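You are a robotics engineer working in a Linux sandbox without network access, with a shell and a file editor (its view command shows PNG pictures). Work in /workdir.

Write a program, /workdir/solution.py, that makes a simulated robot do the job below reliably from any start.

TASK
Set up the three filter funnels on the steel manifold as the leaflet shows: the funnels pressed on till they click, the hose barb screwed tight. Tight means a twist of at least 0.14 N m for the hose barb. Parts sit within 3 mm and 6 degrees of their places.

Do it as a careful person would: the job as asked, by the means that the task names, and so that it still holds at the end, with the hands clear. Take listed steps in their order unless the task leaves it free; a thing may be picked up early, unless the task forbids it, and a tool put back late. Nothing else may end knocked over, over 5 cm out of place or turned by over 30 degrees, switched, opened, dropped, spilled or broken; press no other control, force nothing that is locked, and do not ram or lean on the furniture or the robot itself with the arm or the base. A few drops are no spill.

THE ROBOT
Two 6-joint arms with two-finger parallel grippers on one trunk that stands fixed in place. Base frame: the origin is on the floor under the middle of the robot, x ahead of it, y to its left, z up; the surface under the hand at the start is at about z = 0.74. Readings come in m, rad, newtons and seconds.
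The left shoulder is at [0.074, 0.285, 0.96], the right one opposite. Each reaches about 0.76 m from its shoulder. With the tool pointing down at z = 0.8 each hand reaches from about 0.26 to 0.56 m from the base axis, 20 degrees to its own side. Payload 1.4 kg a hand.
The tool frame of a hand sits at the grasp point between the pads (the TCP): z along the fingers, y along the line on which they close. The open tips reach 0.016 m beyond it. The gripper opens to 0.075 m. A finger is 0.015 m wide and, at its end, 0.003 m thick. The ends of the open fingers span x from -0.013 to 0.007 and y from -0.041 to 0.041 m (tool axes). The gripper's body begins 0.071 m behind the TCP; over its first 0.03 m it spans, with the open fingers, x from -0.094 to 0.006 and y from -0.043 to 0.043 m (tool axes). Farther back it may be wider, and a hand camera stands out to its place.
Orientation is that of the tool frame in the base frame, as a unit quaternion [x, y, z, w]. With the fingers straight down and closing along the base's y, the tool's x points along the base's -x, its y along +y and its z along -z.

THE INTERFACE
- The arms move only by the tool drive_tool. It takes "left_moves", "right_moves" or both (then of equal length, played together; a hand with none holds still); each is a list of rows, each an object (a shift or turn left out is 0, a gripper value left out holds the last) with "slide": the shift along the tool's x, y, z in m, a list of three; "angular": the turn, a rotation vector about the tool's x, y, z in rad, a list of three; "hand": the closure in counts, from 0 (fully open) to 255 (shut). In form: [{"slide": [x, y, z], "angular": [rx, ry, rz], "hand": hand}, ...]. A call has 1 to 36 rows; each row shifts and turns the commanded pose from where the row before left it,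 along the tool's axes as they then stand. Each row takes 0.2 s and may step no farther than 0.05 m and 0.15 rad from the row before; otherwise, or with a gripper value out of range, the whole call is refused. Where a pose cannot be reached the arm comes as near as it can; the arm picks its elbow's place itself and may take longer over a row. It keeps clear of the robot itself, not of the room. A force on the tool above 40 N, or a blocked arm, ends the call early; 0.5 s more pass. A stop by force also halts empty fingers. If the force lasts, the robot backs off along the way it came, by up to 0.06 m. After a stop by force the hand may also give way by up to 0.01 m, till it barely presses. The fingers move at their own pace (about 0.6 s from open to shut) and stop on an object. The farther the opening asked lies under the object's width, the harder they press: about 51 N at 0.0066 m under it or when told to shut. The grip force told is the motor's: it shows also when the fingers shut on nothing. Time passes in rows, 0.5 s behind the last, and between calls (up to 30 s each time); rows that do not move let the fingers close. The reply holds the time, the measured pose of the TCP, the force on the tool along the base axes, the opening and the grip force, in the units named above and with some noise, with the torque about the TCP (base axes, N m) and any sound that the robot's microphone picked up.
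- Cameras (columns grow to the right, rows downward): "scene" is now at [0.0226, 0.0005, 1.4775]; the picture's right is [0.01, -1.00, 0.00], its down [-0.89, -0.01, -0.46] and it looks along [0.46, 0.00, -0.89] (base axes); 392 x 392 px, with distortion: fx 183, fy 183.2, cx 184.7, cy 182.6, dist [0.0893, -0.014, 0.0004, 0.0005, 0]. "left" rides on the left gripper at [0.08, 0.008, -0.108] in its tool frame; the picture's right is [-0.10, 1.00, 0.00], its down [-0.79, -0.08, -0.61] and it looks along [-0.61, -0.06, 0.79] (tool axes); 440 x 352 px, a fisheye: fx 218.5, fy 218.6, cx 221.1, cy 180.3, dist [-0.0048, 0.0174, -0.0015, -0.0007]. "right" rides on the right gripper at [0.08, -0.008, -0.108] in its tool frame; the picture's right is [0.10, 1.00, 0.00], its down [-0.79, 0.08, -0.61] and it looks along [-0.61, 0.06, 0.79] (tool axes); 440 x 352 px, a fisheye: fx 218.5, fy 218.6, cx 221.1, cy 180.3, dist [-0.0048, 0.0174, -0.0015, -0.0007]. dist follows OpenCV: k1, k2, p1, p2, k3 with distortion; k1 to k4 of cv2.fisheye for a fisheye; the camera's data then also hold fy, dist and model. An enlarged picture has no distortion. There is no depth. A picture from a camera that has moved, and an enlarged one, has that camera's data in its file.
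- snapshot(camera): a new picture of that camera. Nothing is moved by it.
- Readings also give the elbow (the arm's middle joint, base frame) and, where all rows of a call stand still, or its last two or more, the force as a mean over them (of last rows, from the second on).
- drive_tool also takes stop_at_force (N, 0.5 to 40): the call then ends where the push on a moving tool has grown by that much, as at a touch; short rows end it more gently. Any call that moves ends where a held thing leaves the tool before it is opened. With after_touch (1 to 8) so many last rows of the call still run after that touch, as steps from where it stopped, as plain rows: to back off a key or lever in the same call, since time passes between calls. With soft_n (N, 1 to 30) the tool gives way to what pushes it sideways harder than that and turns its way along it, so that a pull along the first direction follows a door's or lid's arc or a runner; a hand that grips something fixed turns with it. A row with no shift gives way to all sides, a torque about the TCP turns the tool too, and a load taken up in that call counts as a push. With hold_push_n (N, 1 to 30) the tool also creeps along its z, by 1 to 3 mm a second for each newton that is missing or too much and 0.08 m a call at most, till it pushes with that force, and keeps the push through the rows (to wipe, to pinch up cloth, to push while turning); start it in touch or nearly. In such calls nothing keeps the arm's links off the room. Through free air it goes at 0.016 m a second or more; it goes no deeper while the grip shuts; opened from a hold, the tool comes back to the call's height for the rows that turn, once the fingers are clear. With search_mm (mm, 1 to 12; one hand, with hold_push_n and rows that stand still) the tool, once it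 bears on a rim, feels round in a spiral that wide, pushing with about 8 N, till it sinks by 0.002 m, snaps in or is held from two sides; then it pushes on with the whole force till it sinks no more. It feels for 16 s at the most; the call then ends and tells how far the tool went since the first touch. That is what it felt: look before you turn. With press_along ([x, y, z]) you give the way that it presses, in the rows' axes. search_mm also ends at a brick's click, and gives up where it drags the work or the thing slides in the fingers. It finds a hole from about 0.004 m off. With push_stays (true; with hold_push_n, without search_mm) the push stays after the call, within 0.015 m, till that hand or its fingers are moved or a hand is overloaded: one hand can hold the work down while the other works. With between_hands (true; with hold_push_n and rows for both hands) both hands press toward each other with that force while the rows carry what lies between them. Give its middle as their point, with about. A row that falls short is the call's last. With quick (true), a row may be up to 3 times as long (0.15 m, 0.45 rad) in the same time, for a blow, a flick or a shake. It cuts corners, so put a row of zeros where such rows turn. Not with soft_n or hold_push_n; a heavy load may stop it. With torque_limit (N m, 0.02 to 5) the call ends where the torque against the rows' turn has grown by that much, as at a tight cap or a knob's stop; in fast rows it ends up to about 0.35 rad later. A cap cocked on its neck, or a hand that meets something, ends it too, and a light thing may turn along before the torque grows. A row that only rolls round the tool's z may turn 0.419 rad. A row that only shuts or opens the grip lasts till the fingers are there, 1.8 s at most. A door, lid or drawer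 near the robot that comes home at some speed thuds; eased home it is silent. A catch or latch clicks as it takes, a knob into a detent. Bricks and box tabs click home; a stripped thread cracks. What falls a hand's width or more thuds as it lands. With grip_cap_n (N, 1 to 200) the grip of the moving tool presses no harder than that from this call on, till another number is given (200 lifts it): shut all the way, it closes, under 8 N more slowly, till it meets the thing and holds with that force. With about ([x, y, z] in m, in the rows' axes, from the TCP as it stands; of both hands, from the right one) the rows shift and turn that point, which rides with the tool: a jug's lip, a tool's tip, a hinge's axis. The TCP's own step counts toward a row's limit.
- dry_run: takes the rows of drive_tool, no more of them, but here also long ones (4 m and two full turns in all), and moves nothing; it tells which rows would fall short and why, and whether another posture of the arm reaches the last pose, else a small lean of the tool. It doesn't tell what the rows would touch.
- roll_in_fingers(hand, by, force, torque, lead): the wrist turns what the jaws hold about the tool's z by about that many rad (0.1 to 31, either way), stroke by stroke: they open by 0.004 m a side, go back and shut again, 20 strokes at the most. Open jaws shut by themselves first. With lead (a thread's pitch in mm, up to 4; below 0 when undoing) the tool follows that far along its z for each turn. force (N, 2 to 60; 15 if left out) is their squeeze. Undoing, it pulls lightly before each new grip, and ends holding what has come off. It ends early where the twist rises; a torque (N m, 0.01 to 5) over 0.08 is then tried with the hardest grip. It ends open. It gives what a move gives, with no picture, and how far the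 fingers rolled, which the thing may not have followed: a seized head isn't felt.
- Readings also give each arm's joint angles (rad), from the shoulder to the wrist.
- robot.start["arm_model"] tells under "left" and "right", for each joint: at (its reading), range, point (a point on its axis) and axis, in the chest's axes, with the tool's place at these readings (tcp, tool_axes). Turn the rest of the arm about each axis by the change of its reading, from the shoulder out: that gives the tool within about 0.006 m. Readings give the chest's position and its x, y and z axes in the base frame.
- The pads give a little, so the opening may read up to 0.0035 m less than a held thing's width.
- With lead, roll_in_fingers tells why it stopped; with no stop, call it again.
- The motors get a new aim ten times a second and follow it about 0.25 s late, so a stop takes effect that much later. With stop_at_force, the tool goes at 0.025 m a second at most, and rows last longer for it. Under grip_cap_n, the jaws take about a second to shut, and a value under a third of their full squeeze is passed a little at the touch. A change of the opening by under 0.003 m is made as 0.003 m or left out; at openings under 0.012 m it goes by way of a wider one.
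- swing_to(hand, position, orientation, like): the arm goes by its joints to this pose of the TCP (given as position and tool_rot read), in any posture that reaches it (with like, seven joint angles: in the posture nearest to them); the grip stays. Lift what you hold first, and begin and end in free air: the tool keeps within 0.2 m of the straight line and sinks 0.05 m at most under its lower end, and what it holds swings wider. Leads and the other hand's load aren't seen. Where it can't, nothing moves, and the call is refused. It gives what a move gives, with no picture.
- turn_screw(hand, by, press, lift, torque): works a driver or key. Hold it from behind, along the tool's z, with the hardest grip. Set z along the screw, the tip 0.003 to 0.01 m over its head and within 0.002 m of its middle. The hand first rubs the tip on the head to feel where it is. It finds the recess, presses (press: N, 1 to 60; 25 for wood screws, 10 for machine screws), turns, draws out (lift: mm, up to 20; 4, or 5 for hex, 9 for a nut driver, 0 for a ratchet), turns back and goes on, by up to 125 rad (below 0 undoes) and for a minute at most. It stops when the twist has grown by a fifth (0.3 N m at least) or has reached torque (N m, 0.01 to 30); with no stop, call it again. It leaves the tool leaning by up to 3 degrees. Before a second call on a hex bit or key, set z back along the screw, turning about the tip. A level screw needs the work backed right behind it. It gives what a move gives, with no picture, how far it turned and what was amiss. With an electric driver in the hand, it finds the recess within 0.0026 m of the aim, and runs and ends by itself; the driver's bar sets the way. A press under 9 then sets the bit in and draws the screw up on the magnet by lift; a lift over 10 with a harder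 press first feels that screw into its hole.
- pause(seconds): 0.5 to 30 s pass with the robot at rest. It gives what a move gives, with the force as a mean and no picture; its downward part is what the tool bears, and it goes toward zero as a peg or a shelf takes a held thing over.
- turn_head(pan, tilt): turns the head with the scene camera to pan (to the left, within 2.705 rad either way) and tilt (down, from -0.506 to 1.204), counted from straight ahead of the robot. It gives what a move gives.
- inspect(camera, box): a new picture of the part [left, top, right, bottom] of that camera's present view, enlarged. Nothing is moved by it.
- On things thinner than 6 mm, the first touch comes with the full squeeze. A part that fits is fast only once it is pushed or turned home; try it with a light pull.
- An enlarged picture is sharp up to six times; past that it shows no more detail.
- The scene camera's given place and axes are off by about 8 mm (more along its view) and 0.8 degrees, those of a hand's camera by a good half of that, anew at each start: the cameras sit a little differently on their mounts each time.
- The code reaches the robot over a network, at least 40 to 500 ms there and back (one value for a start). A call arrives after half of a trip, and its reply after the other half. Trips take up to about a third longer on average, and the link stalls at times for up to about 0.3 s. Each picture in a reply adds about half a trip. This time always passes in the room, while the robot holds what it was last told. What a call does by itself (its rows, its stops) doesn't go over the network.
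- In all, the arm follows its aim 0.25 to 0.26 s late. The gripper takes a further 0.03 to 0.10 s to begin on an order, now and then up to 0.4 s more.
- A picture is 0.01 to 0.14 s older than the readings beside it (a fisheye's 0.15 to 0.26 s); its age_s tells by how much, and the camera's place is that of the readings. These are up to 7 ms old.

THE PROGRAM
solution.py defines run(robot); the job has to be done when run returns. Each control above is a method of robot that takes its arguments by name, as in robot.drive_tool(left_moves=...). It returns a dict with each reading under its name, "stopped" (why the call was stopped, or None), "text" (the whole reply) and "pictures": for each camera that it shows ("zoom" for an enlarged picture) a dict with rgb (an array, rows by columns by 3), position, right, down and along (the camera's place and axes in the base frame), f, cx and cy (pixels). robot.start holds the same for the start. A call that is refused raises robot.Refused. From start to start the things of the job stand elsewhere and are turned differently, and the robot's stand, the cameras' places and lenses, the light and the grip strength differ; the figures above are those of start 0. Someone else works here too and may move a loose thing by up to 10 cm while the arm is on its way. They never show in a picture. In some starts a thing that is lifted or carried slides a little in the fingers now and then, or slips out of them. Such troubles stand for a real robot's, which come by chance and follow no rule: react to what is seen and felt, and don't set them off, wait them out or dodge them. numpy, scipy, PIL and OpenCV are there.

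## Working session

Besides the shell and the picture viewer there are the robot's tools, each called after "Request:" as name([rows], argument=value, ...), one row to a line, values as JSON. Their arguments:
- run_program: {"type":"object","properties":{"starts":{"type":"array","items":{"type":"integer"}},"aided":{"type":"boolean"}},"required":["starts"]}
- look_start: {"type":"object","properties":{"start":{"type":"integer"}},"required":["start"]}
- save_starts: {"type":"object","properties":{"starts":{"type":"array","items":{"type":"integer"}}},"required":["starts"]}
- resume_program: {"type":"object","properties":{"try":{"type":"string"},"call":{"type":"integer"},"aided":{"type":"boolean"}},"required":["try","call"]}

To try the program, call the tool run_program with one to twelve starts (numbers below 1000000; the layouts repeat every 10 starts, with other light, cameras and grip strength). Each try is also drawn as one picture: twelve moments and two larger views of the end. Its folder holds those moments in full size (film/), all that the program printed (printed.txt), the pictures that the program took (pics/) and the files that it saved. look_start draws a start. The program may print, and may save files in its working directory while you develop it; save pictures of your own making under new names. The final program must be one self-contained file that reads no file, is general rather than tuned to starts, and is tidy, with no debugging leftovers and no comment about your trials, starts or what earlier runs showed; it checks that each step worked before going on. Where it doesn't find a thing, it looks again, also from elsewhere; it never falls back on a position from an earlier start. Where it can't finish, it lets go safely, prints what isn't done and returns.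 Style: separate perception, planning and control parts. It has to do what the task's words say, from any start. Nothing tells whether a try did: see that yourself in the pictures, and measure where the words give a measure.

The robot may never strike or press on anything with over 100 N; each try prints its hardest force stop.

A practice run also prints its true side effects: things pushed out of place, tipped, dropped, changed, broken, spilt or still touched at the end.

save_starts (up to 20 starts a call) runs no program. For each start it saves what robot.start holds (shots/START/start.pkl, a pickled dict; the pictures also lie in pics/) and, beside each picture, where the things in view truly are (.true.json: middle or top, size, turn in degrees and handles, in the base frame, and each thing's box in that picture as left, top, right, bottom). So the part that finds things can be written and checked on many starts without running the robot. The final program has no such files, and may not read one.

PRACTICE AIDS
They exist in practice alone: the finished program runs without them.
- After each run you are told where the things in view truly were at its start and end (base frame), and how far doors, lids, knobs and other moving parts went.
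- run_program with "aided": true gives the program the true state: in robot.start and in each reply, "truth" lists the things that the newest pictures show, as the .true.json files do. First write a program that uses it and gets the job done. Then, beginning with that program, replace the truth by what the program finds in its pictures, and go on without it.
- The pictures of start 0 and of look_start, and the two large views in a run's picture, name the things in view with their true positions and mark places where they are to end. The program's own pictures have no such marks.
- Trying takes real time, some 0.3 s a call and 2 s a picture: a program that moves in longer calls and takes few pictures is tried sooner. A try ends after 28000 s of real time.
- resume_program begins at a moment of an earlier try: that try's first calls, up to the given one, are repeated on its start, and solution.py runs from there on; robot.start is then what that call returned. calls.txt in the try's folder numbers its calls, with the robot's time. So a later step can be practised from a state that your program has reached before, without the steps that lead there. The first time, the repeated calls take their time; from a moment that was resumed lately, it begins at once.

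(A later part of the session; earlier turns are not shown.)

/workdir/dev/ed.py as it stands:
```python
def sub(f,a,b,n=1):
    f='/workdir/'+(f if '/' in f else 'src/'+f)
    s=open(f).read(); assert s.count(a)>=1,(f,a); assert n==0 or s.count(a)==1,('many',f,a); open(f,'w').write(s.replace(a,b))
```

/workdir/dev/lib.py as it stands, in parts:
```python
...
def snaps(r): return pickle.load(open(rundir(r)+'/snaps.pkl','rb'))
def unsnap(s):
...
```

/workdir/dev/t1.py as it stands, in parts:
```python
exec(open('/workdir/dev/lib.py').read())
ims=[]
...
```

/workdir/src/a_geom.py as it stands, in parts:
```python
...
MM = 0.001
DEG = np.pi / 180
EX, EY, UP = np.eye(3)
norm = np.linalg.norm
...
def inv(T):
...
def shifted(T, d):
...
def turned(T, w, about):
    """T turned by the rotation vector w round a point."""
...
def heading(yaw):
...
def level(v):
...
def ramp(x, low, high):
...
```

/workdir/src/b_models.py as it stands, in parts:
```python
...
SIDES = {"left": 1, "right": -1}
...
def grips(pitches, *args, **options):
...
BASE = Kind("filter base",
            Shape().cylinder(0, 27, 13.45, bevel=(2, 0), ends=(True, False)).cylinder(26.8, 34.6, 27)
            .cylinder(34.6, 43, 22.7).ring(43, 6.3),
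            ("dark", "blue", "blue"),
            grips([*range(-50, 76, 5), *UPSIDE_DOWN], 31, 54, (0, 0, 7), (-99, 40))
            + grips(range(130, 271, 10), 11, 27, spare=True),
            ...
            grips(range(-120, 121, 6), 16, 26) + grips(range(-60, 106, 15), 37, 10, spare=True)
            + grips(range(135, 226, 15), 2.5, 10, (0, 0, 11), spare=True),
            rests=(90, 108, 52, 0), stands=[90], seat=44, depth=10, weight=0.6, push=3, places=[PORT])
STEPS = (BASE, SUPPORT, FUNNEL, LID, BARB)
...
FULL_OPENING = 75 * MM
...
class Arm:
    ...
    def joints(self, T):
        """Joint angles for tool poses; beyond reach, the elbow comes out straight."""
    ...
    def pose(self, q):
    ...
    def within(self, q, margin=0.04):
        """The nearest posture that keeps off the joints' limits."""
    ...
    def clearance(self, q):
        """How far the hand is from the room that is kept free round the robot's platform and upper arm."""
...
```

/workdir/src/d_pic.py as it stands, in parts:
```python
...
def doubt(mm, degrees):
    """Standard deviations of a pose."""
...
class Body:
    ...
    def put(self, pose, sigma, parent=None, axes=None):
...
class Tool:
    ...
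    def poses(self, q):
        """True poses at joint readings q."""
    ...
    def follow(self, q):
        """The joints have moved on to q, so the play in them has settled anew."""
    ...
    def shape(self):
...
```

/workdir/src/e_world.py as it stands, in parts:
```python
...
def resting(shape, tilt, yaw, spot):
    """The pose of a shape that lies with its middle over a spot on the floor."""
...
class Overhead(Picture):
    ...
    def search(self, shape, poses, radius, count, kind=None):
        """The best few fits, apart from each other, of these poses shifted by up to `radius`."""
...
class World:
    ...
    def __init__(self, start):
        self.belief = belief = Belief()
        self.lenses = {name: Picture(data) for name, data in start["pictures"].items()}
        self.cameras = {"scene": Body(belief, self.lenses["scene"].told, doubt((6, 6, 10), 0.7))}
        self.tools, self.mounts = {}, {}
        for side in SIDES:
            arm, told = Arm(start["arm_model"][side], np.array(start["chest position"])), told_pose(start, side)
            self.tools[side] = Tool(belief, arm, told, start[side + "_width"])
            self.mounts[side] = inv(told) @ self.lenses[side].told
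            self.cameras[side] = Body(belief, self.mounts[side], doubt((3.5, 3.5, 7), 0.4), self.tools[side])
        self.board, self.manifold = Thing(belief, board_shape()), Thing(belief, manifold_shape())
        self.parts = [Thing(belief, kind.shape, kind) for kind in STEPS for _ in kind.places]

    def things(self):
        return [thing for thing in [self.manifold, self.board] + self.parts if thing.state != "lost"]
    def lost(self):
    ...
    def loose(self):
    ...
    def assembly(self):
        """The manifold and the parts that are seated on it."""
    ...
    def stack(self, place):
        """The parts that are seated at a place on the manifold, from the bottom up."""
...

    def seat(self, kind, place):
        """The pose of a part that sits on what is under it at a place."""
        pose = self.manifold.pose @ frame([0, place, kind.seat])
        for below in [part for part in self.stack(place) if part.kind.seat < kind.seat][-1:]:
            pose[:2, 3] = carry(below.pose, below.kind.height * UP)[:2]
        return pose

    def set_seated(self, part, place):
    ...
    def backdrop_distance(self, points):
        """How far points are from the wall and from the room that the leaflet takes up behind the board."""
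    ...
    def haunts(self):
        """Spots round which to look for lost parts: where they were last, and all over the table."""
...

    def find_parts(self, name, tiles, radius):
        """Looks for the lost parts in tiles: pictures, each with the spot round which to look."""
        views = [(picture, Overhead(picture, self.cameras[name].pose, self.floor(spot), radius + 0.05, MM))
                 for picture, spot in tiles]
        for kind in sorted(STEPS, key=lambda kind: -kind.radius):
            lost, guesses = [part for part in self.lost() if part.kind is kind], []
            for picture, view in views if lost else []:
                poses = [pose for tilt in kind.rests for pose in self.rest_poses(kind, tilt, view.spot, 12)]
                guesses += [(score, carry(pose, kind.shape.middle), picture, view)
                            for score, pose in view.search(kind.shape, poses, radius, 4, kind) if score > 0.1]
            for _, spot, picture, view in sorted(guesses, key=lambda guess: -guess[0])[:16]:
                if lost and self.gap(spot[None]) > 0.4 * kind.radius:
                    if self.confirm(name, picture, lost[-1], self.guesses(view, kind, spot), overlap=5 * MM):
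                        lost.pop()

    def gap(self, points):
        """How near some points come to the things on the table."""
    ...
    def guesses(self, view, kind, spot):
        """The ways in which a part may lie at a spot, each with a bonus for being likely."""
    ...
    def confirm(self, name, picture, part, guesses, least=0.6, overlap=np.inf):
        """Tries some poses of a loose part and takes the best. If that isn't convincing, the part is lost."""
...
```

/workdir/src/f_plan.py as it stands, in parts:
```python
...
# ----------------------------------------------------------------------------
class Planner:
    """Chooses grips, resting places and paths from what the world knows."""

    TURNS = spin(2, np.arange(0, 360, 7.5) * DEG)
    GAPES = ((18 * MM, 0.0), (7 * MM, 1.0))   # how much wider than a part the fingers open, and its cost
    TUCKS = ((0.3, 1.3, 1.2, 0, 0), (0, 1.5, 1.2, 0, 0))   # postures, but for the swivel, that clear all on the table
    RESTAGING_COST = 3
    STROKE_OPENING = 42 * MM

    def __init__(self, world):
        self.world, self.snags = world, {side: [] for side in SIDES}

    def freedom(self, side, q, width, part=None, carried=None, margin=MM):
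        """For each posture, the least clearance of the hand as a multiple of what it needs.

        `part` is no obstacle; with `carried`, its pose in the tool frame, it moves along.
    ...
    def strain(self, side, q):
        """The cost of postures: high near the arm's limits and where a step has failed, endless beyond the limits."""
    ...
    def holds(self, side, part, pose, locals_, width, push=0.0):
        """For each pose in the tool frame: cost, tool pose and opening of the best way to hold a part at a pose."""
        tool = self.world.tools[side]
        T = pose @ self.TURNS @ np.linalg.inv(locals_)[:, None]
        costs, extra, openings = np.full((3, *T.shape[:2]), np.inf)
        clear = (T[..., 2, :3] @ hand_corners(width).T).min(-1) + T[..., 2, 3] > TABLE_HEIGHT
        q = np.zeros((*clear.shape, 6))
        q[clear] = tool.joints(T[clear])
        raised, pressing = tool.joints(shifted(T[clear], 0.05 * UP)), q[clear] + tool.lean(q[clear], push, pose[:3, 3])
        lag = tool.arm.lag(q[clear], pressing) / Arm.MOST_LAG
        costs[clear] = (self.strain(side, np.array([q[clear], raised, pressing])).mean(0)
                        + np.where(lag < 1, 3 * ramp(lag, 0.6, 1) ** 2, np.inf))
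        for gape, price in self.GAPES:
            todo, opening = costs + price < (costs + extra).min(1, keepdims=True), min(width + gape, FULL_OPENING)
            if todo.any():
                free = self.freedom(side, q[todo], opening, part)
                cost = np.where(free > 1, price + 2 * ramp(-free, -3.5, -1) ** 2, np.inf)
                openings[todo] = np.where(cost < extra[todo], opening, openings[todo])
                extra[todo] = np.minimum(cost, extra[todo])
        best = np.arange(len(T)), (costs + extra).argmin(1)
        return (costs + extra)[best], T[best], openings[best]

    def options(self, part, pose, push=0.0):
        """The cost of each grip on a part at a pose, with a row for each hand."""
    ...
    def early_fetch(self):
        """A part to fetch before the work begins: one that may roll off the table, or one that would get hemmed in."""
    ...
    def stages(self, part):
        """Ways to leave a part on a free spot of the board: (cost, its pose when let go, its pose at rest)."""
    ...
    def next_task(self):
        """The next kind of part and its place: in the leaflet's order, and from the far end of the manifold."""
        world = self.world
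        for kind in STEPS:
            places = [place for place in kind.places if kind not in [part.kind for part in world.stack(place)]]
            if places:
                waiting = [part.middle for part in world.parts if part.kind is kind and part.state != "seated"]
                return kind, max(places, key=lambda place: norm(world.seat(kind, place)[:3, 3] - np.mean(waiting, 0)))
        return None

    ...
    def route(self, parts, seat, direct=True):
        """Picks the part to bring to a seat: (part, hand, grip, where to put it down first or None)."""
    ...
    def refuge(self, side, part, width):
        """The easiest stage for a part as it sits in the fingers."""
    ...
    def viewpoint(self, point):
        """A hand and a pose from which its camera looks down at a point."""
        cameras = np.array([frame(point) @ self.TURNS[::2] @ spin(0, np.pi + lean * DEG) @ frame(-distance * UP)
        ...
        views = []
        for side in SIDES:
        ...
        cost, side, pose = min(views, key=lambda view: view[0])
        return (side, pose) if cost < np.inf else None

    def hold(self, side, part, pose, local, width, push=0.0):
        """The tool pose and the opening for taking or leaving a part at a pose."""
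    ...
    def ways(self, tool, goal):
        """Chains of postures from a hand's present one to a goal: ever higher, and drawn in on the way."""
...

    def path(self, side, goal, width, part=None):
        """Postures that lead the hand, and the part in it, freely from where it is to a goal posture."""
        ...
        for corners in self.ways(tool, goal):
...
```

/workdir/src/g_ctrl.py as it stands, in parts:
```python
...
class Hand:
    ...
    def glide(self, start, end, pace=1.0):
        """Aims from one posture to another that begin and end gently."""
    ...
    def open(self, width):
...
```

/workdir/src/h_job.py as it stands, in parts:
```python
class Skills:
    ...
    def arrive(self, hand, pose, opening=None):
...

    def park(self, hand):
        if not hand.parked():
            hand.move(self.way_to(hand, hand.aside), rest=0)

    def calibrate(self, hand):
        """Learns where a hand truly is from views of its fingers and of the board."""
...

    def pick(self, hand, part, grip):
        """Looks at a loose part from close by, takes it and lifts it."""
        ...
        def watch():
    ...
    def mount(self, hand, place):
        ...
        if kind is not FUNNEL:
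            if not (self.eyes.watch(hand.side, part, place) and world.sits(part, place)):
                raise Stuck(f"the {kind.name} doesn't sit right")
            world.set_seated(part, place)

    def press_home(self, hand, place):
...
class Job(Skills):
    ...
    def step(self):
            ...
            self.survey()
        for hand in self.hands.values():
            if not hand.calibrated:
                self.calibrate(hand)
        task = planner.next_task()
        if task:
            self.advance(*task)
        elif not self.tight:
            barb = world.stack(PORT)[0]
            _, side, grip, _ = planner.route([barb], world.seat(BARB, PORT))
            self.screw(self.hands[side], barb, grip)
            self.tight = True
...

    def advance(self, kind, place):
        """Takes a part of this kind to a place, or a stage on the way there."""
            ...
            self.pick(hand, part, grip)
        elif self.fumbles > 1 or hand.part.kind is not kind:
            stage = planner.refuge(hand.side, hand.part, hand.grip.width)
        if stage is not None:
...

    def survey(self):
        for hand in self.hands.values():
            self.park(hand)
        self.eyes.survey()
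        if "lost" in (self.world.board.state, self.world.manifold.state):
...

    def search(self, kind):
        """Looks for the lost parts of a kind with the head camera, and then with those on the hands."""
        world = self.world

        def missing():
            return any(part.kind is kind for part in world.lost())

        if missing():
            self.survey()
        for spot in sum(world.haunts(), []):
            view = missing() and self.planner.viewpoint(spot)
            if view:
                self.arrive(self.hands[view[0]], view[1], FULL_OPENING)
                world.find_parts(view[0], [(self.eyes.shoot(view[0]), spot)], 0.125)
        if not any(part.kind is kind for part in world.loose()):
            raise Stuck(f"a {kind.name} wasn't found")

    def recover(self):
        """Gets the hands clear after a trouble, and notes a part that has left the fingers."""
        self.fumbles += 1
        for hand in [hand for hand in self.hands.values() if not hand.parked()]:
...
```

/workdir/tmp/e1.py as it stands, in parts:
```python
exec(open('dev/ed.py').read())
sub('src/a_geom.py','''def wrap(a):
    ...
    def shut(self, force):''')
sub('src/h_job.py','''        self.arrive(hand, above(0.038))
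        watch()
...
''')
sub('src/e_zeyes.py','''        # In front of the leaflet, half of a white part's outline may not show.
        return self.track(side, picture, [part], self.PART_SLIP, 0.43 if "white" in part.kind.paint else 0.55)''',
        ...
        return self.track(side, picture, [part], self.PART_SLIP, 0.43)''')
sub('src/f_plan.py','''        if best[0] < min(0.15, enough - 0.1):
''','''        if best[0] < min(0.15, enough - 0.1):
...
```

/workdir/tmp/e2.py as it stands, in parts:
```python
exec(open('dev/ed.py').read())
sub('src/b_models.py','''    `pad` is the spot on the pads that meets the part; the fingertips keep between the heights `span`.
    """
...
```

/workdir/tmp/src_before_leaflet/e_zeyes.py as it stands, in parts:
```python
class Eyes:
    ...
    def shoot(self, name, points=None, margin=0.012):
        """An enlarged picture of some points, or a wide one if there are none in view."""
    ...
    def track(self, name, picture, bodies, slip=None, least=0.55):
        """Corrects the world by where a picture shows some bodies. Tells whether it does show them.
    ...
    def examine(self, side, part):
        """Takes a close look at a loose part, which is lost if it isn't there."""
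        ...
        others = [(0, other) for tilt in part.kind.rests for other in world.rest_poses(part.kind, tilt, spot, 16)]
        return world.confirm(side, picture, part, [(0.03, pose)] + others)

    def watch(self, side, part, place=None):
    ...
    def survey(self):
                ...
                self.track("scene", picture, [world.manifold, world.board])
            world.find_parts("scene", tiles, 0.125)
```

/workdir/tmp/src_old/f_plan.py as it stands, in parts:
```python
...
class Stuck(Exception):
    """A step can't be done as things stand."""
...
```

View /workdir/tmp/a.png

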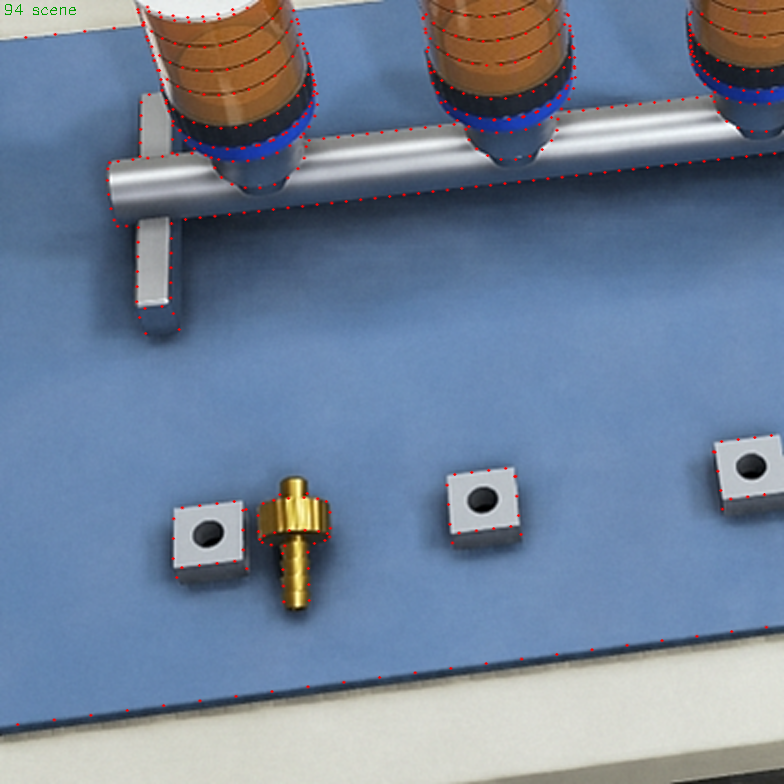

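```bash
cd /workdir && cat > tmp/e.py <<'E'
exec(open('dev/ed.py').read())
s=open('src/f_plan.py').read()
s=s[:s.index('    def path(self')]+'''    def hazard(self, side, chains, width, part):
        """The cost of carrying a part along each of some chains of postures.

        It is high where the hand comes close to something, and where a part that slips would fall far,
        roll off the table or land behind the manifold.
        """
        steps = np.diff(chains, axis=1)
        q = (chains[:, :-1, None] + np.arange(0.05, 1, 0.1)[:, None] * steps[:, :, None]).reshape(-1, 6)
        T = inv(self.world.board.pose) @ self.world.tools[side].poses(q) @ part.local
        fall = (T[:, 2, :3] @ part.shape.skin.T).min(1) + T[:, 2, 3]
        astray = ((T[:, 0, 3] - self.LANE) / 0.1) ** 2
        free = self.freedom(side, q, width, part, part.local, 0.022)
        free = np.minimum(free, fall / (0.1 if self.world.lost() else 0.03))
        rates = 0.02 + fall * (1 + astray) + 2 * np.maximum(1 - free, 0) + 0.01 * np.minimum(self.strain(side, q), 99)
        return (rates.reshape(*steps.shape[:2], -1).mean(2) * norm(steps, axis=2)).sum(1)

    def lowered(self, side, corners, width, part):
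        """Bends a chain of postures, corner by corner, into a less hazardous one."""
        tool, chance, way = self.world.tools[side], np.random.default_rng(0), filled_in(corners)
        chain = way[np.linspace(0, len(way) - 1, 6).astype(int)]
        for spread, k in itertools.product(np.linspace(0.05, 0.012, 7), range(1, len(chain) - 1)):
            trials = np.tile(chain[k - 1:k + 2], (9, 1, 1))
            blends = tool.poses(chance.dirichlet((0.3, 1.5, 0.3), 8) @ trials[0])
            trials[1:, 1] = tool.arm.within(tool.joints(shifted(blends, chance.normal(0, spread, (8, 3)))))
            chain[k] = trials[self.hazard(side, trials, width, part).argmin(), 1]
        return list(chain)

    def path(self, side, goal, width, part=None):
        """Postures that lead the hand, and the part in it, freely from where it is to a goal posture."""
        tool, best = self.world.tools[side], (-np.inf, None)

        def freedom(way):
            if tool.arm.clearance(way).min() <= min(2 * MM, tool.arm.clearance(tool.q) - MM):
                return -np.inf
            return self.freedom(side, way, width, part, part and part.local, 0.014).min()

        enough = np.clip(0.95 * freedom(np.array([tool.q, goal])), -1, 1)
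        for corners in self.ways(tool, goal):
            best = max(best, (freedom(filled_in(corners)), corners), key=lambda way: way[0])
            if best[0] >= enough:
                break
        free, corners = best
        if free < min(0.15, enough - 0.1):
            self.snags[side].append(goal)
            raise Stuck(f"the {side} hand has no free path")
        if part and abs(goal - tool.q).max() > 0.2:
            low = self.lowered(side, corners, width, part)
            corners = low if freedom(filled_in(low)) >= min(free, enough) else corners
        return corners[1:]
'''
open('src/f_plan.py','w').write(s)
sub('f_plan.py','''class Planner:
''','''def filled_in(corners):
    """Postures that lie close together along a chain of postures."""
    return np.vstack([np.linspace(a, b, 2 + int(abs(b - a).max() / 0.04)) for a, b in zip(corners, corners[1:])])


class Planner:
''')
sub('f_plan.py','''    RESTAGING_COST = 3
''','''    LANE = -0.03   # across the board, from its middle: midway between the table's edge and the manifold's back
    RESTAGING_COST = 3
''')
E
python3 tmp/e.py; cat > dev/low.py <<'E'
exec(open('/workdir/dev/lib.py').read())
# compare old and lowered carry paths at the steps of a run
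import matplotlib
E
cat > dev/low.py <<'E'
exec(open('/workdir/dev/lib.py').read())
# compare old and lowered carry paths at the steps of a run
Planner.detours=lambda *a:[]
L=Planner.lowered
for run in sys.argv[1:]:
  for s in snaps(run):
    j=unsnap(s); w=j.world; pl=j.planner
    if s[0]!='step' or w.board.state=='lost' or any(h.part for h in j.hands.values()) or not pl.next_task(): continue
    kind,y=pl.next_task(); parts=[p for p in w.loose() if p.kind is kind]
    if not parts: continue
    try: part,side,g,stage=pl.route(parts,w.seat(kind,y)); dest=shifted(w.seat(kind,y),0*UP)
    except Stuck:
        part=parts[0]; o=pl.options(part,part.pose); dest=min(pl.stages(part),key=lambda s:s[0])[1]; o=o+pl.options(part,dest); r,c=np.unravel_index(o.argmin(),o.shape)
        if o.min()==np.inf: continue
        side,g=list(SIDES)[r],kind.grips[c]
    tool=w.tools[side]; h=j.hands[side]
    T,op=pl.hold(side,part,part.pose,g.local,g.width); tool.follow(tool.joints(shifted(T,.035*UP))); tool.width=g.width
    part.put(tool.pose@g.local,doubt(1,1),tool); part.state='held'
    G=tool.arm.within(tool.joints(shifted(pl.hold(side,part,dest,g.local,g.width)[0],.038*UP)))
    for f in (lambda s,side,c,*a:c,L):
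        Planner.lowered=f; t=time.time(); c=[tool.q]+pl.path(side,G,g.width,part); t=time.time()-t
        aims=np.vstack([h.glide(a,b) for a,b in zip(c,c[1:]) if abs(a-b).max()>.025])
        P=inv(w.board.pose)@tool.poses(aims)@part.local; fall=(P[:,2,:3]@part.shape.skin.T).min(1)+P[:,2,3]
        print(kind.name[-6:] if f is not L else ' '*6,'%.1fs'%t,'hz %.2f'%pl.hazard(side,np.array([c]),g.width,part)[0],'free %.2f'%pl.freedom(side,filled_in(c),g.width,part,part.local,.014).min(),' '.join('%d'%(x*100) for x in fall))
E
export OMP_NUM_THREADS=1; python3 dev/low.py 031_start100 > tmp/o1 & python3 dev/low.py 031_start105 > tmp/o2; wait; cat tmp/o1 tmp/o2
```

```text
r base 0.0s hz 0.22 free 1.36 4 7 8 8 8 8 8 8 8 8 8
       0.6s hz 0.18 free 1.36 4 6 6 7 8 9 8 8 8 8 9 9 9 8 8
r base 0.0s hz 0.40 free 1.36 4 7 8 9 10 10 11 11 10 10 8 8
       0.6s hz 0.21 free 1.36 3 3 3 3 3 3 3 3 4 5 6 7 9 10 10 8 8
upport 0.0s hz 0.18 free 1.51 5 8 9 9 10 11 11 11
       0.5s hz 0.13 free 1.51 3 3 3 3 3 4 7 8 9 10 10 10 11 11
upport 0.0s hz 0.20 free 1.78 5 8 9 9 10 11 11 11 11
       0.6s hz 0.16 free 1.50 3 3 3 4 5 8 9 9 10 10 11 11 11
upport 0.0s hz 0.41 free 1.80 4 7 9 9 10 11 11 11 12 12 12 11 11 11
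       0.8s hz 0.21 free 1.50 3 3 3 3 3 3 3 3 4 4 4 5 6 8 9 9 10 11 11
funnel 0.1s hz 0.94 free 1.10 4 8 11 13 13 13 12 12 12 12 12 12 11 11 11 11 11 11 11 11 11 11 11 11 11 11 12 12
       1.1s hz 0.36 free 1.41 3 4 5 5 5 4 3 3 2 3 3 3 4 4 5 5 5 6 7 7 8 9 11 11 11 11 11 11 11
funnel 0.1s hz 0.81 free 1.14 4 7 11 12 12 12 12 11 11 11 10 10 10 10 11 11 11 11 10 10 10 10 11 11 11 12 12
       1.1s hz 0.31 free 1.40 3 4 5 5 4 4 3 3 3 3 3 3 3 3 3 3 4 5 7 8 10 11 12 12 12 11 11 11
funnel 0.0s hz 0.68 free 1.13 4 8 9 9 9 9 8 8 8 9 9 9 9 9 9 10 10 10 11 11 11
       1.1s hz 0.36 free 1.37 2 3 3 4 3 3 2 3 3 3 4 5 7 8 9 9 10 11 11 11 11
el lid 0.0s hz 0.49 free 1.18 5 8 9 9 10 11 12 13 13 14 15 16 17 17 17 17
       0.7s hz 0.36 free 1.54 4 4 5 6 7 8 9 11 13 14 15 15 16 16 16 17 17 17
el lid 0.0s hz 0.52 free 1.18 5 8 9 9 11 12 13 14 15 16 17 17
       0.9s hz 0.41 free 1.46 4 4 4 4 6 8 11 12 12 14 16 16 17 17 17 17
el lid 0.0s hz 0.43 free 1.55 4 7 9 9 10 11 12 13 14 15 15 16 16 17 17 17
       1.0s hz 0.30 free 1.55 3 3 3 3 4 3 3 4 5 6 6 7 10 13 15 16 17 17 17 17
e barb 0.1s hz 0.35 free 1.38 5 8 10 9 9 8 8 8 8 9 9 9 9 8 8 8 8 8 9 10 9 8
       1.7s hz 0.17 free 1.49 3 3 3 3 3 3 3 3 3 3 3 3 3 3 4 5 6 6 6 7 7 8
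r base 0.0s hz 0.21 free 1.36 4 7 8 8 8 8 8 8 8 8 8 8
       0.6s hz 0.09 free 1.36 4 7 8 9 10 11 11 11 11 10 10 9 8 8
r base 0.0s hz 0.21 free 1.36 4 7 8 8 8 8 8 8 8 8 8 8
       0.7s hz 0.11 free 1.36 4 7 9 9 9 9 10 10 10 10 10 8 8
r base 0.0s hz 0.25 free 1.36 4 7 8 8 9 9 9 9 9 8 8
       0.6s hz 0.18 free 1.36 3 4 4 4 4 4 5 6 6 7 7 8 9 9 8 8
r base 0.0s hz 0.82 free 1.36 5 8 12 16 17 17 17 17 17 17 15 12 9 8
       0.3s hz 0.33 free 1.36 4 7 7 8 10 11 12 13 13 13 13 11 9 8
upport 0.0s hz 0.68 free 1.50 5 9 12 16 18 18 18 18 18 18 18 18 16 12 11
       0.3s hz 0.38 free 1.50 4 7 8 9 11 12 11 10 10 11 11 11 11 11 11
upport 0.0s hz 0.60 free 1.77 5 9 12 16 18 18 18 18 18 18 18 18 18 18 16 12 11
       0.3s hz 0.33 free 1.77 5 8 9 9 10 10 10 10 11 12 13 13 14 14 13 12 11
upport 0.0s hz 0.55 free 1.50 5 9 12 16 18 17 17 17 17 17 18 18 16 12 11
       0.4s hz 0.23 free 1.50 4 7 8 9 10 11 11 11 11 11 11 11 11
funnel 0.0s hz 0.50 free 1.23 5 8 12 15 17 17 17 17 17 17 15 12 11
       0.5s hz 0.27 free 1.44 5 8 9 10 10 11 12 12 12 12 12 11 11
funnel 0.1s hz 0.87 free 1.30 5 8 11 14 15 14 12 11 10 9 9 9 9 10 11 13 14 15 14 12 11
       1.1s hz 0.30 free 1.34 3 3 2 2 3 3 3 3 3 3 3 4 5 6 9 11 12 12 12 11 11 11
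funnel 0.0s hz 0.19 free 2.19 5 8 9 9 9 9 9 9 8 5 3
       1.2s hz 0.06 free 1.85 3 3 3 3 2 3 3 3 3 4 4 4 3
funnel 0.1s hz 0.48 free 1.42 5 7 10 14 15 14 13 12 12 11 11 11 11 11 12 13 14 15 16 17 15 12 11
       1.0s hz 0.20 free 1.42 3 3 3 3 3 3 3 3 2 3 3 3 4 5 5 6 8 9 11 12 12 11 11
el lid 0.0s hz 0.41 free 1.01 5 8 9 10 12 13 14 15 16 17 17
       0.7s hz 0.22 free 1.49 3 4 4 4 5 6 6 8 11 14 16 16 17 17 17 17 17
el lid 0.0s hz 0.48 free 1.63 4 8 9 9 10 11 12 13 13 14 15 16 17 17 17 17 17
       0.9s hz 0.34 free 1.65 3 3 3 3 3 4 4 4 6 9 13 14 15 16 16 16 17 17 17
el lid 0.0s hz 0.33 free 1.06 5 8 11 13 13 15 16 17 17
       0.6s hz 0.23 free 1.63 4 5 6 7 8 12 14 14 15 16 17 17 17 17
e barb 0.0s hz 0.33 free 1.32 5 8 10 9 9 8 8 7 7 7 7 7 6 6 6 7 7 7 8 9 9 10 9 8
       1.8s hz 0.16 free 1.45 3 3 3 3 3 3 3 3 3 3 3 3 3 3 3 3 4 4 5 5 5 6 7 7 8
```

```bash
cd /workdir && cat > tmp/t.py <<'E'
exec(open('dev/lib.py').read())
for d in sorted(glob.glob('runs/031*')+glob.glob('runs/029*')):
    out=[]
    for s in pickle.load(open(d+'/snaps.pkl','rb'))[1:]:
        if s[0]=='step':
            w=unsnap(s).world; out.append(''.join((p.kind.name.split()[1][:3] if p.seen else p.kind.name.split()[1][:3].upper()) for p in w.lost() if p.kind) or '.')
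    print(d,' '.join(out))
E
OMP_NUM_THREADS=1 python3 tmp/t.py; grep -n "confirm.*funnel\|REVIEW\|PICK" runs/031_start105/printed.txt | cut -c1-170 | head -40
```

```text
runs/029_start21 . . . . . . . . . . . . . . .
runs/029_start22 . . . . . . . . . . . . . . . .
runs/029_start24 sup sup sup sup . . . . . . . . . . .
runs/029_start25 . . . fun fun fun fun fun . . . . . . . . .
runs/029_start26 . fun fun fun fun fun . . . . . . . . .
runs/029_start27 . . . . . . . . . . . . . .
runs/029_start28 fun fun basfun . . . . . fun fun . . . . . . . . . . . .
runs/029_start29 . fun fun fun fun fun . . . . . lid . . .
runs/031_start100 . . . . . . . . . . . . . bar . .
runs/031_start101 . . . . . . . . . . . . . bar . . .
runs/031_start102 . . . sup . . . . . . . . lid . . . . .
runs/031_start103 . bas . . . . . . . . . . . . . .
runs/031_start104 . . bas . . . . . . . . lid . . . . .
runs/031_start105 . . . fun fun fun fun fun . . . . . . . . . .
runs/031_start106 . fun fun fun fun fun . . . . . . . . .
runs/031_start107 sup sup sup . . . . . . . . . bar . . . . . . . . . .
runs/031_start108 supfun supfun supfun supfun . . . fun . . . . . . .
runs/031_start109 . fun fun supfun . sup . . . . . . . . . . . .
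13:      confirm 6 funnel lid True q0.97 s0 t1.00 [507.1 284.6 760.5] tilt 1 
14:      confirm 10 funnel lid True q0.96 s0 t1.00 [393.5 392.8 760.7] tilt 1 
15:      confirm 1 funnel lid True q0.95 s0 t1.00 [672.4  98.2 760.4] tilt 0 
16:      confirm 7 filter funnel True q0.90 s0 t0.99 [ 627.9 -316.4  774.8] tilt 91 
17:      confirm 8 filter funnel True q0.90 s4 t0.94 [ 477.0 -320.7  775.3] tilt 91 
18:      confirm 8 filter funnel True q0.87 s5 t0.95 [ 342.8 -318.7  767.3] tilt 82 
34:PICK filter funnel right pitch 54 from82 [ 341.7 -319.7  769.8] t 39.5 
37:      confirm 20 filter funnel True q0.91 s2 t0.97 [ 342.7 -317.7  773.5] tilt 82 
44:PICK funnel lid left pitch 50 from1 [672.3  98.0 762.0] t 92.5 
47:      confirm 24 funnel lid True q0.81 s0 t0.98 [672.7  97.4 761.8] tilt 1 
55:PICK filter base left pitch 30 from0 [462.6 -37.7 770.1] t 135.6 
75:PICK filter base right pitch 45 from1 [ 483.8 -216.0  770.0] t 179.7 
76:   pic 34 right | all q0.76 s6 | REVIEW nnel q0.12 sh0.84 | all q0.64 s0 | all q0.66 s0 | all q0.80 s0 
92:PICK filter base right pitch 35 from1 [ 628.1 -183.0  770.0] t 220.2 
108:PICK filter support right pitch 40 from5 [382.0  72.7 758.1] t 251.2 
124:PICK filter support left pitch 35 from0 [384.3 -97.1 757.7] t 282.5 
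140:PICK filter support left pitch 45 from34 [447.4 198.7 759.0] t 323.6 
161:      confirm 65 filter funnel True q0.90 s1 t0.97 [ 615.1 -290.1  775.3] tilt 91 
162:PICK filter funnel left pitch 30 from1 [489.2  57.4 784.0] t 374.2 
165:      confirm 67 filter funnel True q0.92 s1 t0.91 [490.2  57.2 783.9] tilt 0 
184:PICK filter funnel right pitch 84 from90 [ 478.1 -319.9  776.2] t 425.0 
187:      confirm 72 filter funnel True q0.87 s0 t0.99 [ 478.5 -317.3  776.4] tilt 90 
205:PICK filter funnel right pitch 120 from90 [ 614.6 -290.4  775.5] t 507.2 
208:      confirm 77 filter funnel True q0.86 s0 t0.95 [ 615.1 -288.6  777.1] tilt 90 
216:PICK filter funnel right pitch 60 from91 [ 412.5 -244.5  777.4] t 562.6 
219:      confirm 81 filter funnel True q0.82 s0 t0.94 [ 413.7 -242.2  775.7] tilt 90 
240:PICK funnel lid right pitch 45 from1 [ 454.2 -121.1  761.4] t 617.3 
243:      confirm 86 funnel lid True q0.93 s0 t1.00 [ 454.5 -121.3  761.4] tilt 0 
256:PICK funnel lid left pitch 45 from1 [393.8 392.1 761.1] t 649.3 
259:      confirm 92 funnel lid True q0.92 s0 t1.00 [395.0 392.4 761.6] tilt 0 
271:PICK funnel lid left pitch 40 from1 [507.2 283.4 761.6] t 684.2 
274:      confirm 98 funnel lid True q0.93 s0 t0.99 [507.3 283.8 761.4] tilt 0 
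286:PICK hose barb left pitch -54 from90 [525.0 423.8 753.3] t 711.5 
296:PICK hose barb right pitch 60 from91 [ 448.5 -124.1  763.3] t 754.1 
```

```bash
cd /workdir && cat > tmp/e.py <<'E'
exec(open('dev/ed.py').read())
sub('f_plan.py','''    GAPES = ((18 * MM, 0.0), (7 * MM, 1.0))   # how much wider than a part the fingers open, and its cost
''','''    # How much wider than a part the fingers open, the least freedom that they then need, and the cost.
    GAPES = ((18 * MM, 1, 0), (7 * MM, 1, 1), (4 * MM, 0, 14))
''')
sub('f_plan.py','for gape, price in self.GAPES','for gape, least, price in self.GAPES')
sub('f_plan.py','cost = np.where(free > 1, price + 2 * ramp(-free, -3.5, -1) ** 2, np.inf)','cost = np.where(free > least, price + 2 * ramp(-free, -3.5, -least) ** 2, np.inf)')
sub('b_models.py','''            + grips(range(135, 226, 15), 2.5, 10, (0, 0, 11), spare=True),
            rests=(90''','''            + grips(range(-120, -74, 15), 44, 10, (0, 0, 12), spare=True)
            + grips(range(135, 271, 15), 2.5, 10, (0, 0, 11), spare=True),
            rests=(90''')
# world
sub('e_world.py','''for kind in STEPS for _ in kind.places]
''','''for kind in STEPS for _ in kind.places]
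        self.blanks = []   # spots at which a close look didn't show the part that was expected
''')
sub('e_world.py','''    def seat(self, kind, place):
''','''    def vacancies(self, kind):
        """The places that still lack a part of this kind."""
        return [place for place in kind.places if kind not in [part.kind for part in self.stack(place)]]

    def seat(self, kind, place):
''')
sub('f_plan.py','''            places = [place for place in kind.places if kind not in [part.kind for part in world.stack(place)]]
''','''            places = world.vacancies(kind)
''')
sub('e_world.py','''    def find_parts(self''','''    def perches(self, kind, place):
        """The ways in which a part that fell on its seat may lie there, each with a bonus for being likely."""
        seat = self.seat(kind, place)
        rim = shifted(seat, kind.depth * UP)
        askew = [turned(shifted(seat, kind.depth / 2 * UP), tilt * DEG * heading(yaw * DEG), rim[:3, 3])
                 for tilt in (12, 30) for yaw in range(0, 360, 45)]
        return [(0.05, seat)] + [(0, pose) for pose in [rim, resting(kind.shape, np.pi, 0, rim[:3, 3])] + askew]

    def find_parts(self''')
sub('e_world.py','''                if lost and self.gap(spot[None]) > 0.4 * kind.radius:
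                    if self.confirm(name, picture, lost[-1], self.guesses(view, kind, spot), overlap=5 * MM):
''','''                if lost and self.gap(spot[None]) > 0.4 * kind.radius and self.backdrop_distance(spot) > -0.01:
                    least = 0.75 if any(norm(spot - blank) < 0.015 for blank in self.blanks) else 0.6
                    if self.confirm(name, picture, lost[-1], self.guesses(view, kind, spot), least, 5 * MM):
''')
# eyes
sub('e_zeyes.py','''        return world.confirm(side, picture, part, [(0.03, pose)] + others)
''','''        seen = world.confirm(side, picture, part, [(0.03, pose)] + others)
        if not seen:
            world.blanks.append(spot)
        return seen
''')
sub('e_zeyes.py','''            world.find_parts("scene", tiles, 0.125)
''','''            world.find_parts("scene", tiles, 0.125)

    def survey_seats(self, part):
        """Looks with the head camera whether a lost part has fallen on one of its seats."""
        world = self.world
        for place in world.vacancies(part.kind):
            if part.state == "lost":
                picture = self.shoot("scene", [world.seat(part.kind, place)[:3, 3]], 0.12)
                self.track("scene", picture, world.assembly())
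                world.confirm("scene", picture, part, world.perches(part.kind, place), 0.7)
''')
# job
sub('h_job.py','''    def park(self, hand):
''','''    def look_at(self, point):
        """Brings a hand's camera over a point. Returns the camera's name, or None if neither gets there."""
        side, pose = self.planner.viewpoint(point)
        if side:
            self.arrive(self.hands[side], pose, FULL_OPENING)
        return side

    def park(self, hand):
''')
sub('f_plan.py','return (side, pose) if cost < np.inf else None','return (side, pose) if cost < np.inf else (None, None)')
s=open('src/h_job.py').read()
a=s.index('    def search(self, kind)'); b=s.index('    def recover(self)')
s=s[:a]+'''    def search(self, kind):
        """Looks for all lost parts with the head camera, and for those of one kind also with the hands' cameras."""
        world = self.world

        def missing():
            return [part for part in world.lost() if part.kind is kind]

        if world.lost():
            self.park_both()
            for part in missing():
                self.eyes.survey_seats(part)
            self.survey()
        for spot in sum(world.haunts(), []):
            side = missing() and self.look_at(spot)
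            if side:
                world.find_parts(side, [(self.eyes.shoot(side), spot)], 0.125)
        if not any(part.kind is kind for part in world.loose()):
            raise Stuck(f"a {kind.name} wasn't found")

'''+s[b:]
a=s.index('    def advance(self'); b=s.index('        elif self.fumbles > 1')
s=s[:a]+'''    def choose(self, kind, place):
        """The next part to take: (part, hand, grip, where to put it down or None for its seat)."""
        world, planner = self.world, self.planner
        early = planner.early_fetch() if kind is BASE else None
        if early:
            early.fetches += 1
            return planner.route([early], world.seat(early.kind, np.median(early.kind.places)), direct=False)
        parts, seat = [part for part in world.loose() if part.kind is kind], world.seat(kind, place)
        parts = [part for part in parts if norm(level(part.middle - seat[:3, 3])) < 0.03] or parts
        try:
            return planner.route(parts, seat)
        except Stuck:
            for part in parts:
                side = self.look_at(part.middle)
                if side:
                    self.eyes.examine(side, part)
            raise

    def advance(self, kind, place):
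        """Takes a part of this kind to a place, or a stage on the way there."""
        hand, stage = next((hand for hand in self.hands.values() if hand.part), None), None
        if hand is None:
            self.search(kind)
            part, side, grip, stage = self.choose(kind, place)
            hand, self.fumbles = self.hands[side], 0
            self.pick(hand, part, grip)
'''+s[b:]
open('src/h_job.py','w').write(s)
sub('h_job.py','            stage = planner.refuge(hand.side','            stage = self.planner.refuge(hand.side')
sub('h_job.py','''    def survey(self):
        for hand in self.hands.values():
            self.park(hand)
''','''    def survey(self):
        self.park_both()
''')
sub('h_job.py','''    def calibrate(self''','''    def park_both(self):
        for hand in self.hands.values():
            self.park(hand)

    def calibrate(self''')
sub('h_job.py','''            for hand in self.hands.values():
                self.park(hand)
            sits = self.eyes.watch("scene", lid, place) and world.sits(lid, place)
            view = not sits and self.planner.viewpoint(lid.middle)
            if view:
                world.set_seated(lid, place)
                self.arrive(self.hands[view[0]], view[1], FULL_OPENING)
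                sits = self.eyes.watch(view[0], lid, place) and world.sits(lid, place)
            if not sits:
''','''            self.park_both()
            if self.shows_seated("scene", lid, place):
                continue
            world.set_seated(lid, place)
            side = self.look_at(lid.middle)
            if not (side and self.shows_seated(side, lid, place)):
''')
sub('h_job.py','''            if not (self.eyes.watch(hand.side, part, place) and world.sits(part, place)):
                raise Stuck(f"the {kind.name} doesn't sit right")
            world.set_seated(part, place)
''','''            if not self.shows_seated(hand.side, part, place):
                raise Stuck(f"the {kind.name} doesn't sit right")
            world.set_seated(part, place)

    def shows_seated(self, camera, part, place):
        return self.eyes.watch(camera, part, place) and self.world.sits(part, place)
''')
E
python3 tmp/e.py; python3 build.py log; grep -n -B22 -A14 "didn't close" runs/031_start100/printed.txt | cut -c1-200;  grep -n -B32 -A24 "doesn't go" runs/031_start105/printed.txt | cut -c1-200
```

```text
226-    SITS True [ 0.1 -0.4 -0.7] [0.0 0.2]  <snap 11> 
227-PICK funnel lid left pitch 20 from1 [289.9 355.6 760.9] t 514.4 
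228-   pic 82 left | all q0.97 s0 | all q0.97 s0 
229-   pic 83 left 
230-      confirm 83 funnel lid True q0.96 s0 t1.00 [290.1 356.6 761.7] tilt 0 
231-    settle  err [-1.5  0.9  0.6] F [ 0.5 -0.5 -0.3] w34.1 [-5  6 -4 -3 -2 -7] 
232-    shut  30 F [-0.5  0.0  0.2] w14.8 [-5  4 -3 -1 -3 -2] 
233-INSERT 0.1 
234-   pic 84 left | all q0.77 s2 | all q0.75 s1 | all q0.75 s1 | all q0.78 s1 
235-   pic 85 left | all q0.83 s10 | all q0.84 s2 |  lid q0.83 s0 t0.98 |  lid q0.83 s0 t0.98 h 37.9 
236-    settle off [-1.4 -0.7 10.0] tilt [0.1 0.0] err [-1.3 -0.7 -2.0] F [-2.0 -0.1 -1.0] w14.8 [  3   1 -11   5   0   1] 
237-    settle off [ 0.5 -1.0 11.6] tilt [-0.0  0.0] err [ 0.5 -1.0 -0.4] F [-0.4 -0.1 -1.0] w14.8 [ 1 -4  3 -1 -1 -2] 
238-   pic 86 left | all q0.87 s10 |  lid q0.86 s0 t0.98 h 11.3 
239-    settle off [ 0.8 -0.8  3.0] tilt [-0.1  0.1] err [ 0.7 -0.7  0.5] F [ 1.3 -0.6  0.2] w14.8 [-1 -2  3 -1 -1 -2] 
240-    settle off [ 0.2 -0.4 -0.1] tilt [-0.1  0.1] err [ 0.1 -0.4 -0.1] F [1.3 0.5 0.0] w14.8 [-1  0 -3  3 -3  1] 
241-   pic 87 left | all q0.85 s5 | all q0.84 s2 |  lid q0.89 s0 t1.00 h -0.9 
242-    SITS True [ 0.8 -0.1 -0.9] [0.1 0.1]  <snap 12> 
243-PICK hose barb left pitch -54 from90 [469.5 464.0 753.1] t 550.6 
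244-   pic 88 left | all q0.76 s0 | all q0.68 s0 | all q0.66 s0 | all q0.76 s0 
245-   pic 89 left 
246-      confirm 89 hose barb True q0.80 s1 t1.00 [468.9 464.6 754.9] tilt 90 
247-    settle  err [1.3 0.5 0.5] F [ 0.2 -0.2 -0.1] w45.0 [ 0 -3  6 -2 -2  0] 
248:    shut  30 F [ 0.2  0.2 -0.1] w0.0 [ 0 -1  0  4  0  2] Trying again: the fingers didn't close on the hose barb.
249- <snap 13>  <snap 14> 
250-PICK hose barb left pitch -54 from90 [468.9 464.6 754.9] t 588.7 
251-   pic 90 left | all q0.70 s1 | REVIEW barb q0.00 sh1.00 | all q0.71 s0 | all q0.71 s0 | all q0.77 s0 
252-   pic 91 left 
253-      confirm 91 hose barb False 
254-      confirm 91 hose barb False Trying again: the hose barb is no longer where it was.
255- <snap 15>  <snap 16> 
256-   pic 92 scene 
257-   pic 93 scene | all q0.98 s0 
258-      confirm 93 hose barb True q0.84 s0 t0.99 [411.3 519.9 752.4] tilt 106 
259-PICK hose barb left pitch -60 from106 [411.3 519.9 752.4] t 624.2 
260-   pic 94 left | all q0.67 s0 | all q0.63 s0 | all q0.64 s0 | all q0.67 s0 
261-   pic 95 left 
262-      confirm 95 hose barb True q0.79 s1 t0.89 [410.3 521.3 753.5] tilt 107 
285-    SITS True [ 0.8 -0.6 -0.4] [-0.2  0.1]  <snap 15> 
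286-PICK hose barb left pitch -54 from90 [525.0 423.8 753.3] t 711.5 
287-   pic 103 left | all q0.94 s1 | all q0.94 s0 
288-   pic 104 left 
289-      confirm 104 hose barb True q0.81 s0 t1.00 [524.0 423.2 754.7] tilt 89 
290-    settle  err [ 0.1  0.1 -0.7] F [-0.3  0.4  0.2] w32.2 [ 1 -2  0  0  2  4] 
291-    shut  30 F [ 0.1 -0.0  0.3] w25.0 [-1  0 -2  6 -1 -4] 
292-PUT [ 465.9 -142.5  760.9] tilt 90 
293-   pic 105 left | all q0.82 s2 | all q0.77 s0 | all q0.77 s0 | all q0.81 s0 
294-   pic 106 left | barb q0.86 s1 t0.92 [1.0 0.2 1.7] [ 0.1 -0.9] 
295-    settle  err [ 1.1 -0.2  2.5] F [-0.2 -0.9 -1.0] w25.0 [ 0  1 -7 -2  3  2]  <snap 16> 
296-PICK hose barb right pitch 60 from91 [ 448.5 -124.1  763.3] t 754.1 
297-   pic 107 right | all q0.86 s7 | all q0.86 s1 | all q0.86 s1 
298-   pic 108 right 
299-      confirm 108 hose barb True q0.76 s0 t1.00 [ 448.5 -125.1  761.9] tilt 89 
300-    settle  err [0.8 1.3 0.4] F [ 0.5 -0.6 -0.7] w43.4 [-1 -3  2  2 -5  4] 
301-    shut  30 F [-0.2 -0.1  0.0] w25.0 [ 0 -1  1 -1 -1  0] 
302-INSERT -0.17200000000000001 
303-   pic 109 right | all q0.83 s2 | all q0.74 s0 | all q0.73 s0 | all q0.83 s0 
304-   pic 110 right | all q0.73 s1 | all q0.79 s4 | barb q0.70 s1 t1.00 [-1.0 -0.0 -1.3] [-0.1  1.2] | barb q0.69 s0 t1.00 [-1.2 -0.1 -1.3] [-0.2  1.3] h 37.6 
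305-    settle off [ 1.7 -0.4 17.7] tilt [-0.3 -0.0] err [ 1.6 -0.4  2.7] F [ 2.3  0.1 -0.4] w25.0 [  2  -8  16 -15  -4   4] 
306-    settle off [ 0.4 -0.9 15.0] tilt [-0.1 -0.0] err [ 0.3 -0.9 -0.0] F [0.9 0.0 0.3] w25.0 [ 2 -3 -4  0 -7  2] 
307-   pic 111 right | all q0.78 s7 | all q0.79 s5 | barb q0.73 s0 t1.00 | barb q0.73 s0 t1.00 h 14.3 
308-    settle off [ 1.5  0.2 10.3] tilt [-0.6 -0.5] err [ 1.3 -0.0  4.8] F [-3.6  0.5  0.7] w25.0 [ 2  4 -5  2  4  4] 
309-    rub off [ 0.8  0.9 10.2] tilt [ 0.1 -0.4]  F [ 0.6 -1.1  2.0] w25.0 [ -1   8   0  13  16 -13] 
310-    settle off [-0.4  1.1 15.5] tilt [ 0.2 -0.1] err [-0.3  1.1  0.5] F [ 1.4  0.2 -1.1] w25.0 [-4 -2 -5  2 -6 -4] 
311-   pic 112 right | all q0.79 s8 | all q0.79 s6 | barb q0.76 s0 t1.00 | barb q0.77 s0 t1.00 h 14.8 
312-    settle off [1.0 2.0 9.9] tilt [-0.4 -0.4] err [0.9 1.8 4.4] F [-1.5  0.3  1.1] w25.0 [ 1  6 -9  9  2 -6] 
313-    rub off [-0.6  1.2  9.8] tilt [-0.1 -0.3]  F [-3.6 -0.1  0.8] w25.0 [ 0 10 -4  7 15  0] 
314-    settle off [-0.3  0.3 14.6] tilt [-0.1  0.0] err [-0.3  0.3 -0.4] F [ 1.5  0.2 -1.0] w25.0 [-1 -2 -8  4 -8 -2] 
315-   pic 113 right | all q0.77 s7 | all q0.79 s4 | barb q0.76 s0 t1.00 | barb q0.75 s0 t1.00 h 14.2 
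316-    settle off [ 1.5  1.6 10.1] tilt [-0.5 -0.7] err [1.3 1.3 4.5] F [-0.1 -1.0  0.3] w25.0 [  2   6 -11  13   7  -7] 
317:    rub off [-0.9  1.2 10.0] tilt [ 0.1 -0.5]  F [-2.7  1.2  0.0] w25.0 [ -1  15 -15  18  17  -8] Trying again: the hose barb doesn't go into its seat.
318- <snap 17>  <snap 18> 
319-INSERT -0.17200000000000001 
320-   pic 114 right | all q0.78 s1 | all q0.70 s0 | all q0.70 s0 | all q0.79 s0 
321-   pic 115 right | all q0.76 s7 | all q0.75 s6 | barb q0.64 s0 t1.00 | barb q0.64 s0 t1.00 h 30.3 
322-    settle off [ 0.6 -1.7 14.7] tilt [0.2 0.0] err [ 0.6 -1.7 -0.3] F [ 0.6  0.0 -0.4] w25.0 [ 2 -7  2 -7 -7 -2] 
323-   pic 116 right | all q0.75 s5 | all q0.76 s6 | barb q0.76 s0 t1.00 | barb q0.76 s0 t1.00 h 14.1 
324-    settle off [ 1.5  0.7 10.3] tilt [-0.5 -0.5] err [1.3 0.5 4.7] F [0.0 0.3 0.0] w25.0 [ 0  4 -5  4  4 -3] 
325-    rub off [ 0.9  0.5 10.1] tilt [-0.2 -0.3]  F [-0.4 -0.2  1.5] w25.0 [ 1  6  4 10 14 -1] 
326-    settle off [ 0.8  0.5 13.9] tilt [-0.2 -0.1] err [ 0.7  0.4 -1.2] F [ 0.6 -0.5 -1.6] w25.0 [ -1  -4 -11  15  -6 -10] 
327-   pic 117 right | all q0.75 s4 | all q0.77 s4 | barb q0.73 s0 t1.00 | barb q0.72 s0 t1.00 h 13.3 
328-    settle off [ 1.8  1.2 11.1] tilt [-0.6 -0.4] err [1.6 1.1 5.6] F [ 0.8 -0.1 -0.1] w25.0 [ 0  3  2 -4  1  1] 
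329-    rub off [-0.2  1.3  9.7] tilt [-0.3 -0.3]  F [-0.3 -0.6  0.7] w25.0 [-1 10 -6 17 15 -2] 
330-    settle off [-0.2  1.2 17.0] tilt [-0.2 -0.1] err [-0.3  1.2  2.0] F [ 0.7  0.3 -0.2] w25.0 [-2  1 -7  1 -6 -3] 
331-    settle off [-0.5  0.1 12.9] tilt [0.0 0.1] err [-0.5  0.2 -2.1] F [ 0.2  0.0 -0.4] w25.0 [ 0 -5 -9  5 -9 -1] 
332-    settle off [ 0.2  0.4 16.3] tilt [ 0.1 -0.0] err [0.3 0.4 1.3] F [-0.1  0.2 -0.7] w25.0 [ 0 -5  4 -9 -3  0] 
333-   pic 118 right | all q0.78 s5 | all q0.78 s4 | barb q0.80 s0 t1.00 | barb q0.82 s0 t1.00 h 16.2 
334-    settle off [ 1.6  2.7 10.2] tilt [-0.5 -0.4] err [1.4 2.6 4.6] F [-0.4 -0.5 -0.8] w25.0 [-3  0  3 -1  1 -5] 
335-    rub off [-0.9  0.2  5.0] tilt [ 0.3 -0.1]  F [ 0.0  1.6 -1.4] w25.0 [ 3 -1  0 12 10  0] 
336-    press off [-1.0 -0.5  4.3] tilt [0.4 0.0] 3 F [-0.6  0.3  2.5] w25.0 [ 1 15 10 11 26 -1] M 0.05 
337-    press off [ 0.3 -1.9  5.5] tilt [ 0.1 -0.3] 0 F [-1.7 -0.8  1.1] w25.0 [ 2 -3 -3 -9  1  0] 
338-    settle  err [ 0.0  1.5 -0.4] F [ 0.1 -0.6 -0.5] w41.9 [-3 -1  0  5 -1 -6] 
339-   pic 119 right | all q0.78 s8 | all q0.78 s5 | barb q0.77 s1 t1.00 | barb q0.78 s0 t1.00 [-1.4 -0.2 -0.2] [ 0.1 -0.3] h 4.6 
340-    shut  45 F [ 0.6 -0.4  0.6] w24.6 [-1 -2  7 -4 -1  2] M 0.05 
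341-    press off [ 1.8 -2.7  4.9] tilt [-0.0  0.1] 0 F [-1.1 -0.6  0.3] w24.6 [  0  -4  -2 -10  -3  -2] 
```

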